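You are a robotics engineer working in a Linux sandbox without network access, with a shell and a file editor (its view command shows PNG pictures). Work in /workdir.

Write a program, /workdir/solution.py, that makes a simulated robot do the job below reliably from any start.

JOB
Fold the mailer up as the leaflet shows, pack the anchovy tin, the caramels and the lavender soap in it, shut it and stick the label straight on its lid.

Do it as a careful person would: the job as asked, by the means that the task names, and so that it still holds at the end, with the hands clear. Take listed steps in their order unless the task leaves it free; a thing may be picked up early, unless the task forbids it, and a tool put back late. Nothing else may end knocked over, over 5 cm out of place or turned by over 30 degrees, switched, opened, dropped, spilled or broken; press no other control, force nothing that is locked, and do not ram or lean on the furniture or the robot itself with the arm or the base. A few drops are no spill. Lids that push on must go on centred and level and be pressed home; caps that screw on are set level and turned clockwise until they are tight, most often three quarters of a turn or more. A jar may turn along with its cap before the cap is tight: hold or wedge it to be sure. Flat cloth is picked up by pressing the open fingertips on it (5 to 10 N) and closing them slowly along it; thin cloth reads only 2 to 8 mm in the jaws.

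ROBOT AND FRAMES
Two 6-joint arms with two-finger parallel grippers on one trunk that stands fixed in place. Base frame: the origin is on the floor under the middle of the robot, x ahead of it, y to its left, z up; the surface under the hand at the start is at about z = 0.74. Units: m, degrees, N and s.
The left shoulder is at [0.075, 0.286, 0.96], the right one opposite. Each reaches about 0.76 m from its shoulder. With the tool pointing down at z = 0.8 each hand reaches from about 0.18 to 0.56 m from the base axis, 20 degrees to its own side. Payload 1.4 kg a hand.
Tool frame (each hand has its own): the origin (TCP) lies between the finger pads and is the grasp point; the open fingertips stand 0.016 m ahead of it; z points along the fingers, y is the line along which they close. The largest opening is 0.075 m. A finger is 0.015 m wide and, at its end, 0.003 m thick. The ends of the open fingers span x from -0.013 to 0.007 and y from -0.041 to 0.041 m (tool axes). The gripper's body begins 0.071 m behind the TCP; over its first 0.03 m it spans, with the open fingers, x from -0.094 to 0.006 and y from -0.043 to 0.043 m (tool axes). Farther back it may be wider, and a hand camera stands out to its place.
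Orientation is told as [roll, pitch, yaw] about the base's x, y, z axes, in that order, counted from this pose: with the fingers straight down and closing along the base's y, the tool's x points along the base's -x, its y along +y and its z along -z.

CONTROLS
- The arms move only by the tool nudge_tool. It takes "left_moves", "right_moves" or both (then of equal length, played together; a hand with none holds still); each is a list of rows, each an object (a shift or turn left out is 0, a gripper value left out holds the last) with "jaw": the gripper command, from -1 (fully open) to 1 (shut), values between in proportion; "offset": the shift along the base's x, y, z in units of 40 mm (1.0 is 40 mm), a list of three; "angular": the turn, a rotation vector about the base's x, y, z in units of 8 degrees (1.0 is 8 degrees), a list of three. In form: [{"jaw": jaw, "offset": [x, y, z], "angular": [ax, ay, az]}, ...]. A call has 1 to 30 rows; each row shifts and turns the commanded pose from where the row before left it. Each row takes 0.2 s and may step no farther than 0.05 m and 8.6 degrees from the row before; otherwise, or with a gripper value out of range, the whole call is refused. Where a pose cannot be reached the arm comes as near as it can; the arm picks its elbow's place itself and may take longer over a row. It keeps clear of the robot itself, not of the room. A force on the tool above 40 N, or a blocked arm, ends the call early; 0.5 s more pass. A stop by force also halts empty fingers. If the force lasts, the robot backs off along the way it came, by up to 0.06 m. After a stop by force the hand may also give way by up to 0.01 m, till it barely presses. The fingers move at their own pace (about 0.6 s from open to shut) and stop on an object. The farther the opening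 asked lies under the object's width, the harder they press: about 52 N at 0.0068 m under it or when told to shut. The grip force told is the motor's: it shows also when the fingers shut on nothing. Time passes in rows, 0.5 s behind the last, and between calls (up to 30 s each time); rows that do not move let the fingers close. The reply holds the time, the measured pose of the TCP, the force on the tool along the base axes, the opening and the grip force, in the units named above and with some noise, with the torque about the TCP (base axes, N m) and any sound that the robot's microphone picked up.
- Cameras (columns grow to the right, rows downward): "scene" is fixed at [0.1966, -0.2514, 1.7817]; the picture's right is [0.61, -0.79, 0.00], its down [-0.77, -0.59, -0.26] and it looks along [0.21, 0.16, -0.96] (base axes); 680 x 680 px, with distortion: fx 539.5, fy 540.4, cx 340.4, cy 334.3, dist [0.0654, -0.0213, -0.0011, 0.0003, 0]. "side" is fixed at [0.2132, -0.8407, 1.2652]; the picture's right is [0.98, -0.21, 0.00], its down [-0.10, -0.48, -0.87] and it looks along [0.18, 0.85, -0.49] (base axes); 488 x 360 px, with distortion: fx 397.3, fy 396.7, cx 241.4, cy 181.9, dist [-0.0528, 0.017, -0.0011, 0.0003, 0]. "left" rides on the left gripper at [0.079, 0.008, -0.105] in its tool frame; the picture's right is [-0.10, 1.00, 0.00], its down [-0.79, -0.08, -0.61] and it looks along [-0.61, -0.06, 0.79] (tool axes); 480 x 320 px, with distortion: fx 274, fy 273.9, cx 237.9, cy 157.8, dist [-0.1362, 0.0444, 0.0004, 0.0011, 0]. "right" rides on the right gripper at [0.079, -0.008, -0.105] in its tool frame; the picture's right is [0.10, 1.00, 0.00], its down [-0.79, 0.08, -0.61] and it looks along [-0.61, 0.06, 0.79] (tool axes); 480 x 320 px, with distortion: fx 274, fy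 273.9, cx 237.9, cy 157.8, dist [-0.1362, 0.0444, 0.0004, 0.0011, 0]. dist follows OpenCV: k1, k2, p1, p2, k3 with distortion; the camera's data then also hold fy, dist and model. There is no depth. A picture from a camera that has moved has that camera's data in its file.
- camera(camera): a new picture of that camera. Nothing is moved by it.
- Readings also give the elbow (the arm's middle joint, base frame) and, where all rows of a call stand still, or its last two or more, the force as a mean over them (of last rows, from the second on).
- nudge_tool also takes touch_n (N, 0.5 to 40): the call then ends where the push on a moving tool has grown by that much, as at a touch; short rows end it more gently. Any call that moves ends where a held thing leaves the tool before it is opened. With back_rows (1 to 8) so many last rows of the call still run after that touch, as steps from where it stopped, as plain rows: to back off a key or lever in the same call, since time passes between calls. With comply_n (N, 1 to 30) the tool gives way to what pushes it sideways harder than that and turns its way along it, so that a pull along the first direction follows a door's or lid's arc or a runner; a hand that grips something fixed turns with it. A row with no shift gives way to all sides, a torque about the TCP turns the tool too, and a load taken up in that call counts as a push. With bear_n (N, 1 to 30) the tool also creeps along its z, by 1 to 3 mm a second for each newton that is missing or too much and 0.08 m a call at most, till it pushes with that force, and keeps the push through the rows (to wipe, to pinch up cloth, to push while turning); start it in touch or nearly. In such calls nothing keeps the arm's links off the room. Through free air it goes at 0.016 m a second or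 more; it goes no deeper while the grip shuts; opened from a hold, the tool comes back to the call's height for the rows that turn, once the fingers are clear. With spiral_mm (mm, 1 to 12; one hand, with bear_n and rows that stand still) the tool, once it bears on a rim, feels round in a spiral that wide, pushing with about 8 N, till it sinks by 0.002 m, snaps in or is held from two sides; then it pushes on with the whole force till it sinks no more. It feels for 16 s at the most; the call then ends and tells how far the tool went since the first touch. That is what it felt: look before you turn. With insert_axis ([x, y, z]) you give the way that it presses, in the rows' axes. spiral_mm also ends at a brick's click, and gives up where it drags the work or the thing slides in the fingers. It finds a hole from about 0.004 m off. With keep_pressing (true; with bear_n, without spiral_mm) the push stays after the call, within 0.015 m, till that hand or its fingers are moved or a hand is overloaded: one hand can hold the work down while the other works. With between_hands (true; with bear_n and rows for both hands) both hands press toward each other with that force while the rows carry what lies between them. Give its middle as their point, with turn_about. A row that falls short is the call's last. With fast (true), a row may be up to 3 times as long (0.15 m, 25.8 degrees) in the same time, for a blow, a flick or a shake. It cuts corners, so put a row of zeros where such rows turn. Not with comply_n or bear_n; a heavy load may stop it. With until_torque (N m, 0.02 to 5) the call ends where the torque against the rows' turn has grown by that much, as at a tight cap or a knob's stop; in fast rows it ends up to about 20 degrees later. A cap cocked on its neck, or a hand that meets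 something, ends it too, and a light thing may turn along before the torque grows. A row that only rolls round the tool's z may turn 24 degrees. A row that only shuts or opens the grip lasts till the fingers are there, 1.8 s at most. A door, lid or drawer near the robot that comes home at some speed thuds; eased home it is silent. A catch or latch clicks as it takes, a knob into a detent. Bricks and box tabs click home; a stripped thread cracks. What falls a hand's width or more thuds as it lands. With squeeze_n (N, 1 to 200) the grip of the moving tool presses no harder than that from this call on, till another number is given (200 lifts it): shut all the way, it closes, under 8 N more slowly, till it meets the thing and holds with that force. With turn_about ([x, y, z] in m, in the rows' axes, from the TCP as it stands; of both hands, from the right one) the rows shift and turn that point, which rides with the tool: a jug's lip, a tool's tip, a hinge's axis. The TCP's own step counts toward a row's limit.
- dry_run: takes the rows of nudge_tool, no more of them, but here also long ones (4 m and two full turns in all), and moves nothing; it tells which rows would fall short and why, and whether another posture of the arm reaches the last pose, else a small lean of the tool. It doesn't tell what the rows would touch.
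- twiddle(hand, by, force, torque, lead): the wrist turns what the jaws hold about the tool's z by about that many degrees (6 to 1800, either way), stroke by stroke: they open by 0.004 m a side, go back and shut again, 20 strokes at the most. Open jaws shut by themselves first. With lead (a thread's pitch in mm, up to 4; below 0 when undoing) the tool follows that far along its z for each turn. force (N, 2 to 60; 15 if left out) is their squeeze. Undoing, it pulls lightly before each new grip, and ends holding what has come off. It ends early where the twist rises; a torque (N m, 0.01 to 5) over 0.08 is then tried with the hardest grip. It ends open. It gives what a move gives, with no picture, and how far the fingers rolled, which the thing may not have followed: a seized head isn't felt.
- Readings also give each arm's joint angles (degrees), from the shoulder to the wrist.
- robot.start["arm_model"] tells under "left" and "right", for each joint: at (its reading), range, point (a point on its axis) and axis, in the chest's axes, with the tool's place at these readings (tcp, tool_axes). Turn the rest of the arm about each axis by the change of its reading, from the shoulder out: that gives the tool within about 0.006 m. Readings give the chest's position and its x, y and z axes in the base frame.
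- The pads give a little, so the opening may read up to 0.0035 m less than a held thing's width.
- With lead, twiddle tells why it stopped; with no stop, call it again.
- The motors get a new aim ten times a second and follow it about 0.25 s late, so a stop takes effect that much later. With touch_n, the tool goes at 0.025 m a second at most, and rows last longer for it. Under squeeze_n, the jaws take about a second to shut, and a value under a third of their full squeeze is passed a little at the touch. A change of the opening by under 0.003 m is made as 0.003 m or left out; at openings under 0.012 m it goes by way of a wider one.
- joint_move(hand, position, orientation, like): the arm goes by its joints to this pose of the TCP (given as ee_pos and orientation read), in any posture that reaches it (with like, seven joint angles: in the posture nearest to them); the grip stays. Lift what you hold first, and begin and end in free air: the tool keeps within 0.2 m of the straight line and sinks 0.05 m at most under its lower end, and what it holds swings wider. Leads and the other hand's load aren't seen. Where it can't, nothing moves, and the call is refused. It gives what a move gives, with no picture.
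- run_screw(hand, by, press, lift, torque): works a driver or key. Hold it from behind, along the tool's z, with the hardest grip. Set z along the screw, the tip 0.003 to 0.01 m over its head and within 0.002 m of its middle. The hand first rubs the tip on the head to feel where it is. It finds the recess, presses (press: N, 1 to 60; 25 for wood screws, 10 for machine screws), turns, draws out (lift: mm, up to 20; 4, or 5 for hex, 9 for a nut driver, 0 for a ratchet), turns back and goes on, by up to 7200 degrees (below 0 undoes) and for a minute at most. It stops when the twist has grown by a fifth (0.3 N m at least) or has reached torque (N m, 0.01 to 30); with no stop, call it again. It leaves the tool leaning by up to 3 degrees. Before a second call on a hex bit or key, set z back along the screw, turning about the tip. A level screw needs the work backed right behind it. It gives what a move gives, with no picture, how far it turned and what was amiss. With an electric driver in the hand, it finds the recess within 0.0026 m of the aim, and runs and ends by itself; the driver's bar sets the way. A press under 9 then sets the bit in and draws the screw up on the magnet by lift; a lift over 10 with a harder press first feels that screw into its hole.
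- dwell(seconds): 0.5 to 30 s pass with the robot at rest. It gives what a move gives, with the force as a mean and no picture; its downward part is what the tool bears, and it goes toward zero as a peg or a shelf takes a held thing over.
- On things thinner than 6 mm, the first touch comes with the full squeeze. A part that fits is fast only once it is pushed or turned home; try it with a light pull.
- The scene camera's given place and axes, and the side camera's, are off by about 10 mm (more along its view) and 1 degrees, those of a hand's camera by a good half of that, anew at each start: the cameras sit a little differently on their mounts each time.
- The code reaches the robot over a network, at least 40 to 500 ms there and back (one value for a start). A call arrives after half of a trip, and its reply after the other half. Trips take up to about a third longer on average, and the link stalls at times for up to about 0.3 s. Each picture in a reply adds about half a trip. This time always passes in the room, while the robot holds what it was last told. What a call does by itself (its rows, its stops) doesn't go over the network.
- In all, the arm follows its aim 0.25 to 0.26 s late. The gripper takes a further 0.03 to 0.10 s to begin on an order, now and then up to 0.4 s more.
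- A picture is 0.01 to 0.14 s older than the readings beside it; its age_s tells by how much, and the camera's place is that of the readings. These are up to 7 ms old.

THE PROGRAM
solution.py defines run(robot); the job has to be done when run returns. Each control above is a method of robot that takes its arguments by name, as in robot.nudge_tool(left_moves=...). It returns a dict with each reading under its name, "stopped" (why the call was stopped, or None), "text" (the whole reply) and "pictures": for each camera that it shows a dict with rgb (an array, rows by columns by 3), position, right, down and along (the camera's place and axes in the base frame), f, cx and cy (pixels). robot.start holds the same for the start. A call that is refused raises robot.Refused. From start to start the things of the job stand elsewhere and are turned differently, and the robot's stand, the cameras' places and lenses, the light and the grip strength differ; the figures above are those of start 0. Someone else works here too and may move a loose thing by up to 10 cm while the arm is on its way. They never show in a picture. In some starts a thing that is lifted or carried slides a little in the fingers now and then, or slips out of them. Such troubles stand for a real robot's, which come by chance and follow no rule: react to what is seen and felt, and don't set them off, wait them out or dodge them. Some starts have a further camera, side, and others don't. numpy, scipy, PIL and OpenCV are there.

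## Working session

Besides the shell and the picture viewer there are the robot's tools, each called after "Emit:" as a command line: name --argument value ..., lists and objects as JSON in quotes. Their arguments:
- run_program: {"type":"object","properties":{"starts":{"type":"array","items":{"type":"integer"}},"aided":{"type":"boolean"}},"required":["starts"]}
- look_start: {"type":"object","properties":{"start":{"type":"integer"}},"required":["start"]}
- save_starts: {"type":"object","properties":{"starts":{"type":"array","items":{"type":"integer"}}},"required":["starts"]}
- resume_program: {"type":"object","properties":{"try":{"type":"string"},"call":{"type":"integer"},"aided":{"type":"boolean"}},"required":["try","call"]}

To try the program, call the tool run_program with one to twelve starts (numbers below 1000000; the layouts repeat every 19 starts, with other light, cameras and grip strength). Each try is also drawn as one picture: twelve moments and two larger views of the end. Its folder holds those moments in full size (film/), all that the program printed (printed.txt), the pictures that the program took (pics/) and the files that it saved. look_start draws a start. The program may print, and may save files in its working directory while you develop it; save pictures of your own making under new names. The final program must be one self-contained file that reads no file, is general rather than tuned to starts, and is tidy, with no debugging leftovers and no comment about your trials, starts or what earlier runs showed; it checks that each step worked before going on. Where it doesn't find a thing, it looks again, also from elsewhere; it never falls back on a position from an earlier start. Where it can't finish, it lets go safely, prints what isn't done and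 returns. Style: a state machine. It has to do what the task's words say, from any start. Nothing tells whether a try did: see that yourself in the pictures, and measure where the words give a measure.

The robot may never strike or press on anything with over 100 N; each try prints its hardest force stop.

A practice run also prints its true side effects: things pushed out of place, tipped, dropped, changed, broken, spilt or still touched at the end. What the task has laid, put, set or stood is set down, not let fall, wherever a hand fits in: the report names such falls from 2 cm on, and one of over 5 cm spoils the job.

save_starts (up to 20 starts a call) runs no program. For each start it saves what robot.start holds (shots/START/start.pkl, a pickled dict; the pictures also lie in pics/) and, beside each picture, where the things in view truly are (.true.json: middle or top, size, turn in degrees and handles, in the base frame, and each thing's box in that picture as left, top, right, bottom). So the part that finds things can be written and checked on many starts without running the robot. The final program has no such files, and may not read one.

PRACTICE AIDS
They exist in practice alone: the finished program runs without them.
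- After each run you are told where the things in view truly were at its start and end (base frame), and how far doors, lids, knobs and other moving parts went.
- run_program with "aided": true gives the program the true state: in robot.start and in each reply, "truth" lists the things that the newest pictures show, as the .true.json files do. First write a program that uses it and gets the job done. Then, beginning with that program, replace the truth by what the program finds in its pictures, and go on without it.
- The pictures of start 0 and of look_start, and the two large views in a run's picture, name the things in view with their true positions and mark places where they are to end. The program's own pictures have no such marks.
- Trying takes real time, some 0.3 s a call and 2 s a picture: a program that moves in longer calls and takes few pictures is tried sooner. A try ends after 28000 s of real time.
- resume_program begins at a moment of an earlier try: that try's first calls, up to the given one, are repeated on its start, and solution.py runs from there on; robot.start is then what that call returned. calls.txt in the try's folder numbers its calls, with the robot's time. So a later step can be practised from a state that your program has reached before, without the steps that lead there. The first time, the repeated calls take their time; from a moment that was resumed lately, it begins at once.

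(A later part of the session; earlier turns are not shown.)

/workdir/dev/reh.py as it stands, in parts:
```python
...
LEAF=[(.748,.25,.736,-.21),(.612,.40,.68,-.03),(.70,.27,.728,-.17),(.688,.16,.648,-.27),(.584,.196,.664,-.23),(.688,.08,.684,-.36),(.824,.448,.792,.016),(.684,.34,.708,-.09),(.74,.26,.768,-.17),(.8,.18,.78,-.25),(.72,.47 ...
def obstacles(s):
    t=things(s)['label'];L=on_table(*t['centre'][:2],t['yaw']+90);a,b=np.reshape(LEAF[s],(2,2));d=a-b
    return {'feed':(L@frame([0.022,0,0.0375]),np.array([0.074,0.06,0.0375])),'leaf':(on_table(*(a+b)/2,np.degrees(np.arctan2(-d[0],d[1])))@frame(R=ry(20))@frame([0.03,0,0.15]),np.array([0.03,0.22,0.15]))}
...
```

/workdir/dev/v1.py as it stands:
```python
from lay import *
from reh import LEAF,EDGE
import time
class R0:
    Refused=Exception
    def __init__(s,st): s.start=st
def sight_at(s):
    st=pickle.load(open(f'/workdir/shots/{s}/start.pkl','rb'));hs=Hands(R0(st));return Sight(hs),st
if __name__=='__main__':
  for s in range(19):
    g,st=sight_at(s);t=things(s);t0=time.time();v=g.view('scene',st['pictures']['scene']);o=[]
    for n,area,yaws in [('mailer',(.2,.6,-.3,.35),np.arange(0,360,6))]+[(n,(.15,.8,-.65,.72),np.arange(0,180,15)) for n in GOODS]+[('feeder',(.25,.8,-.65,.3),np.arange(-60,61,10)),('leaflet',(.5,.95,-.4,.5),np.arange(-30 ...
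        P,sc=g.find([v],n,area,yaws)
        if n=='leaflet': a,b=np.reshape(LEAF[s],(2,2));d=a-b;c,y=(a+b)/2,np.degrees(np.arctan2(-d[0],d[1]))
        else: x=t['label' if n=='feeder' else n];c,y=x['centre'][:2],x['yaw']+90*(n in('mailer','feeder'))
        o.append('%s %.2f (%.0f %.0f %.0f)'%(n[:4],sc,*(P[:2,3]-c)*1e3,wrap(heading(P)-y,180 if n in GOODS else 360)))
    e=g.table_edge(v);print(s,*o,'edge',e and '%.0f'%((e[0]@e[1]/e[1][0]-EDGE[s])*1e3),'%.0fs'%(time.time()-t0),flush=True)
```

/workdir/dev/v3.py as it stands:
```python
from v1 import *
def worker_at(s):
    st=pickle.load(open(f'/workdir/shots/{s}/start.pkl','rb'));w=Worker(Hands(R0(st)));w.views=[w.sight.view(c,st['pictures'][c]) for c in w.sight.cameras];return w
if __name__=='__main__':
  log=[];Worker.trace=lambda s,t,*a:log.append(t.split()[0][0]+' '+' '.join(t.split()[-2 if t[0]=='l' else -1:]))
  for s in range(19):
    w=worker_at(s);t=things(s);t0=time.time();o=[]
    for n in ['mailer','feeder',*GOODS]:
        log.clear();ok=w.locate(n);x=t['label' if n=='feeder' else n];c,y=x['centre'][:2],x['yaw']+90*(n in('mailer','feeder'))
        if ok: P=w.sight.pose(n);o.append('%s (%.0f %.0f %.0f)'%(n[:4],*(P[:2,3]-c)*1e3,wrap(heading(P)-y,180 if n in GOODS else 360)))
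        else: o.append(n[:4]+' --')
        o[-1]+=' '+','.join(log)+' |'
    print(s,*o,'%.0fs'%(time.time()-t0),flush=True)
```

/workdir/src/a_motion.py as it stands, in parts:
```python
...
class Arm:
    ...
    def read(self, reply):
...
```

```bash
cd /workdir/dev; sed -i '1s/.*/from devrun import *\nfrom sol import */' lay.py; python - <<'E'
s=open('reh.py').read();a=s.index('EDGE=[');b=s.index('def obstacles');open('facts.py','w').write(s[a:b])
E
sed -i 's/from reh import/from facts import/' v1.py; python v3.py
```

```text
0 mail (1 -2 -0) s 1.20,l 613 0.93 | feed (-2 -0 -1) s 1.21,l 100 0.95 | anch (2 -5 0) s 1.40,l 115 0.94 | cara (5 -4 -1) s 0.86,l 60 1.00 | lave (-0 2 -1) s 1.22,l 63 1.00 | 8s
1 mail (4 -3 -0) s 1.08,l 450 0.98 | feed (1 -3 -0) s 1.22,l 62 0.98 | anch (8 -7 -1) s 1.44,l 132 0.93 | cara (7 -8 -0) s 0.68,l 48 0.92 | lave (4 -3 -0) s 1.16,l 61 1.00 | 8s
2 mail (-0 -2 0) s 1.16,l 452 0.97 | feed (2 2 0) s 1.24,l 64 0.97 | anch (-1 1 -0) s 0.71,l 107 0.93 | cara (-1 -2 1) s 0.89,l 64 0.98 | lave (1 2 0) s 0.94,l 62 0.97 | 8s
3 mail (1 -6 -1) s 1.14,l 537 0.90 | feed (-6 -5 -1) s 1.27,l 93 0.89 | anch (3 -7 -1) s 1.35,l 116 0.94 | cara (4 -5 -0) s 1.09,l 76 1.00 | lave (-4 -4 -1) s 1.06,l 70 1.00 | 8s
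4 mail (3 0 -0) s 1.00,l 455 0.95 | feed (4 3 -0) s 1.29,l 95 0.92 | anch (2 -3 2) s 0.64,l 37 1.00 | cara (4 -2 0) s 0.91,l 60 1.00 | lave (6 1 -0) s 1.26,l 69 1.00 | 8s
5 mail (2 1 0) s 1.40,l 638 0.96 | feed (4 4 1) s 1.37,l 107 0.93 | anch (-1 0 0) s 0.97,l 85 0.92 | cara (-1 2 0) s 1.11,l 75 1.00 | lave (4 3 -0) s 1.28,l 72 1.00 | 9s
6 mail (13 6 -1) s 1.12,l 476 0.94 | feed (10 7 -0) s 1.12,l 55 0.96 | anch (14 4 -0) s 1.09,l 93 0.91 | cara (14 4 -0) s 0.81,l 54 0.85 | lave (12 10 -1) s 1.00,l 56 0.98 | 9s
7 mail (9 -2 0) s 1.17,l 536 0.95 | feed (9 -0 -0) s 1.56,l 106 0.93 | anch (10 -6 1) s 1.12,l 85 0.84 | cara (8 -4 -0) s 1.01,l 73 0.89 | lave (8 -2 0) s 1.18,l 62 0.98 | 9s
8 mail (-3 -0 0) s 1.22,l 562 0.93 | feed (-2 1 0) s 1.18,l 52 0.94 | anch (-4 -3 -0) s 0.83,l 86 0.95 | cara (-4 -2 0) s 1.09,l 90 0.88 | lave (-2 2 0) s 1.14,l 57 0.98 | 9s
9 mail (6 -3 -0) s 1.35,l 579 0.96 | feed (5 -3 -0) s 1.13,l 52 0.96 | anch (7 -6 -1) s 1.05,l 98 0.94 | cara (6 -5 -0) s 1.34,l 90 1.00 | lave (4 -1 -1) s 1.11,l 60 1.00 | 9s
10 mail (5 2 0) s 1.11,l 509 0.91 | feed (3 2 0) s 1.22,l 87 0.91 | anch (4 -1 0) s 0.75,l 94 0.83 | cara (5 -1 -0) s 1.04,l 71 0.97 | lave (3 3 -0) s 1.24,l 72 1.00 | 9s
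11 mail (-7 6 0) s 1.09,l 436 1.00 | feed (-9 8 0) s 0.95,l 59 1.00 | anch (-5 5 -0) s 1.30,l 95 0.96 | cara (-4 5 0) s 1.10,l 90 1.00 | lave (-4 5 -0) s 1.08,l 71 1.00 | 9s
12 mail (-3 -1 -0) s 1.22,l 637 0.95 | feed (-6 -1 -0) s 0.98,l 91 0.98 | anch (-3 -3 0) s 1.14,l 78 0.95 | cara (-3 -5 0) s 1.03,l 66 0.97 | lave (-4 -0 1) s 1.09,l 54 1.00 | 9s
13 mail (-1 4 0) s 1.02,l 441 0.93 | feed (-2 5 0) s 1.21,l 81 0.75 | anch (-0 1 0) s 1.09,l 102 0.95 | cara (-1 1 -0) s 1.29,l 90 1.00 | lave (-0 4 -0) s 1.02,l 61 0.89 | 8s
14 mail (2 -4 -0) s 1.14,l 532 0.97 | feed (1 -2 -0) s 1.14,l 75 0.93 | anch (2 -5 1) s 1.05,l 61 0.93 | cara (2 -5 -0) s 1.23,l 100 0.94 | lave (1 -0 -0) s 1.09,l 48 1.00 | 8s
15 mail (-3 5 -0) s 1.51,l 579 0.99 | feed (-3 7 1) s 1.45,l 102 0.97 | anch (-5 3 1) s 0.98,l 75 0.89 | cara (-3 3 -0) s 0.96,l 60 1.00 | lave (-3 6 0) s 1.03,l 63 1.00 | 9s
16 mail (-3 -1 1) s 1.26,l 502 0.99 | feed (-5 3 0) s 1.03,l 48 0.92 | anch (-5 -2 0) s 1.07,l 82 0.95 | cara (-4 -3 0) s 0.97,l 60 1.00 | lave (-4 3 1) s 0.90,l 48 0.96 | 8s
17 mail (1 2 -0) s 1.20,l 519 0.95 | feed (1 4 0) s 1.29,l 72 0.96 | anch (1 3 -1) s 0.79,l 76 0.97 | cara (2 3 0) s 0.68,l 61 1.00 | lave (1 3 0) s 1.19,l 56 0.95 | 9s
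18 mail (1 -2 0) s 1.25,l 589 0.97 | feed (1 2 -0) s 1.07,l 81 0.91 | anch (2 -4 0) s 1.55,l 131 0.96 | cara (1 -3 -0) s 1.09,l 69 0.91 | lave (1 1 0) s 1.52,l 92 1.00 | 9s
```

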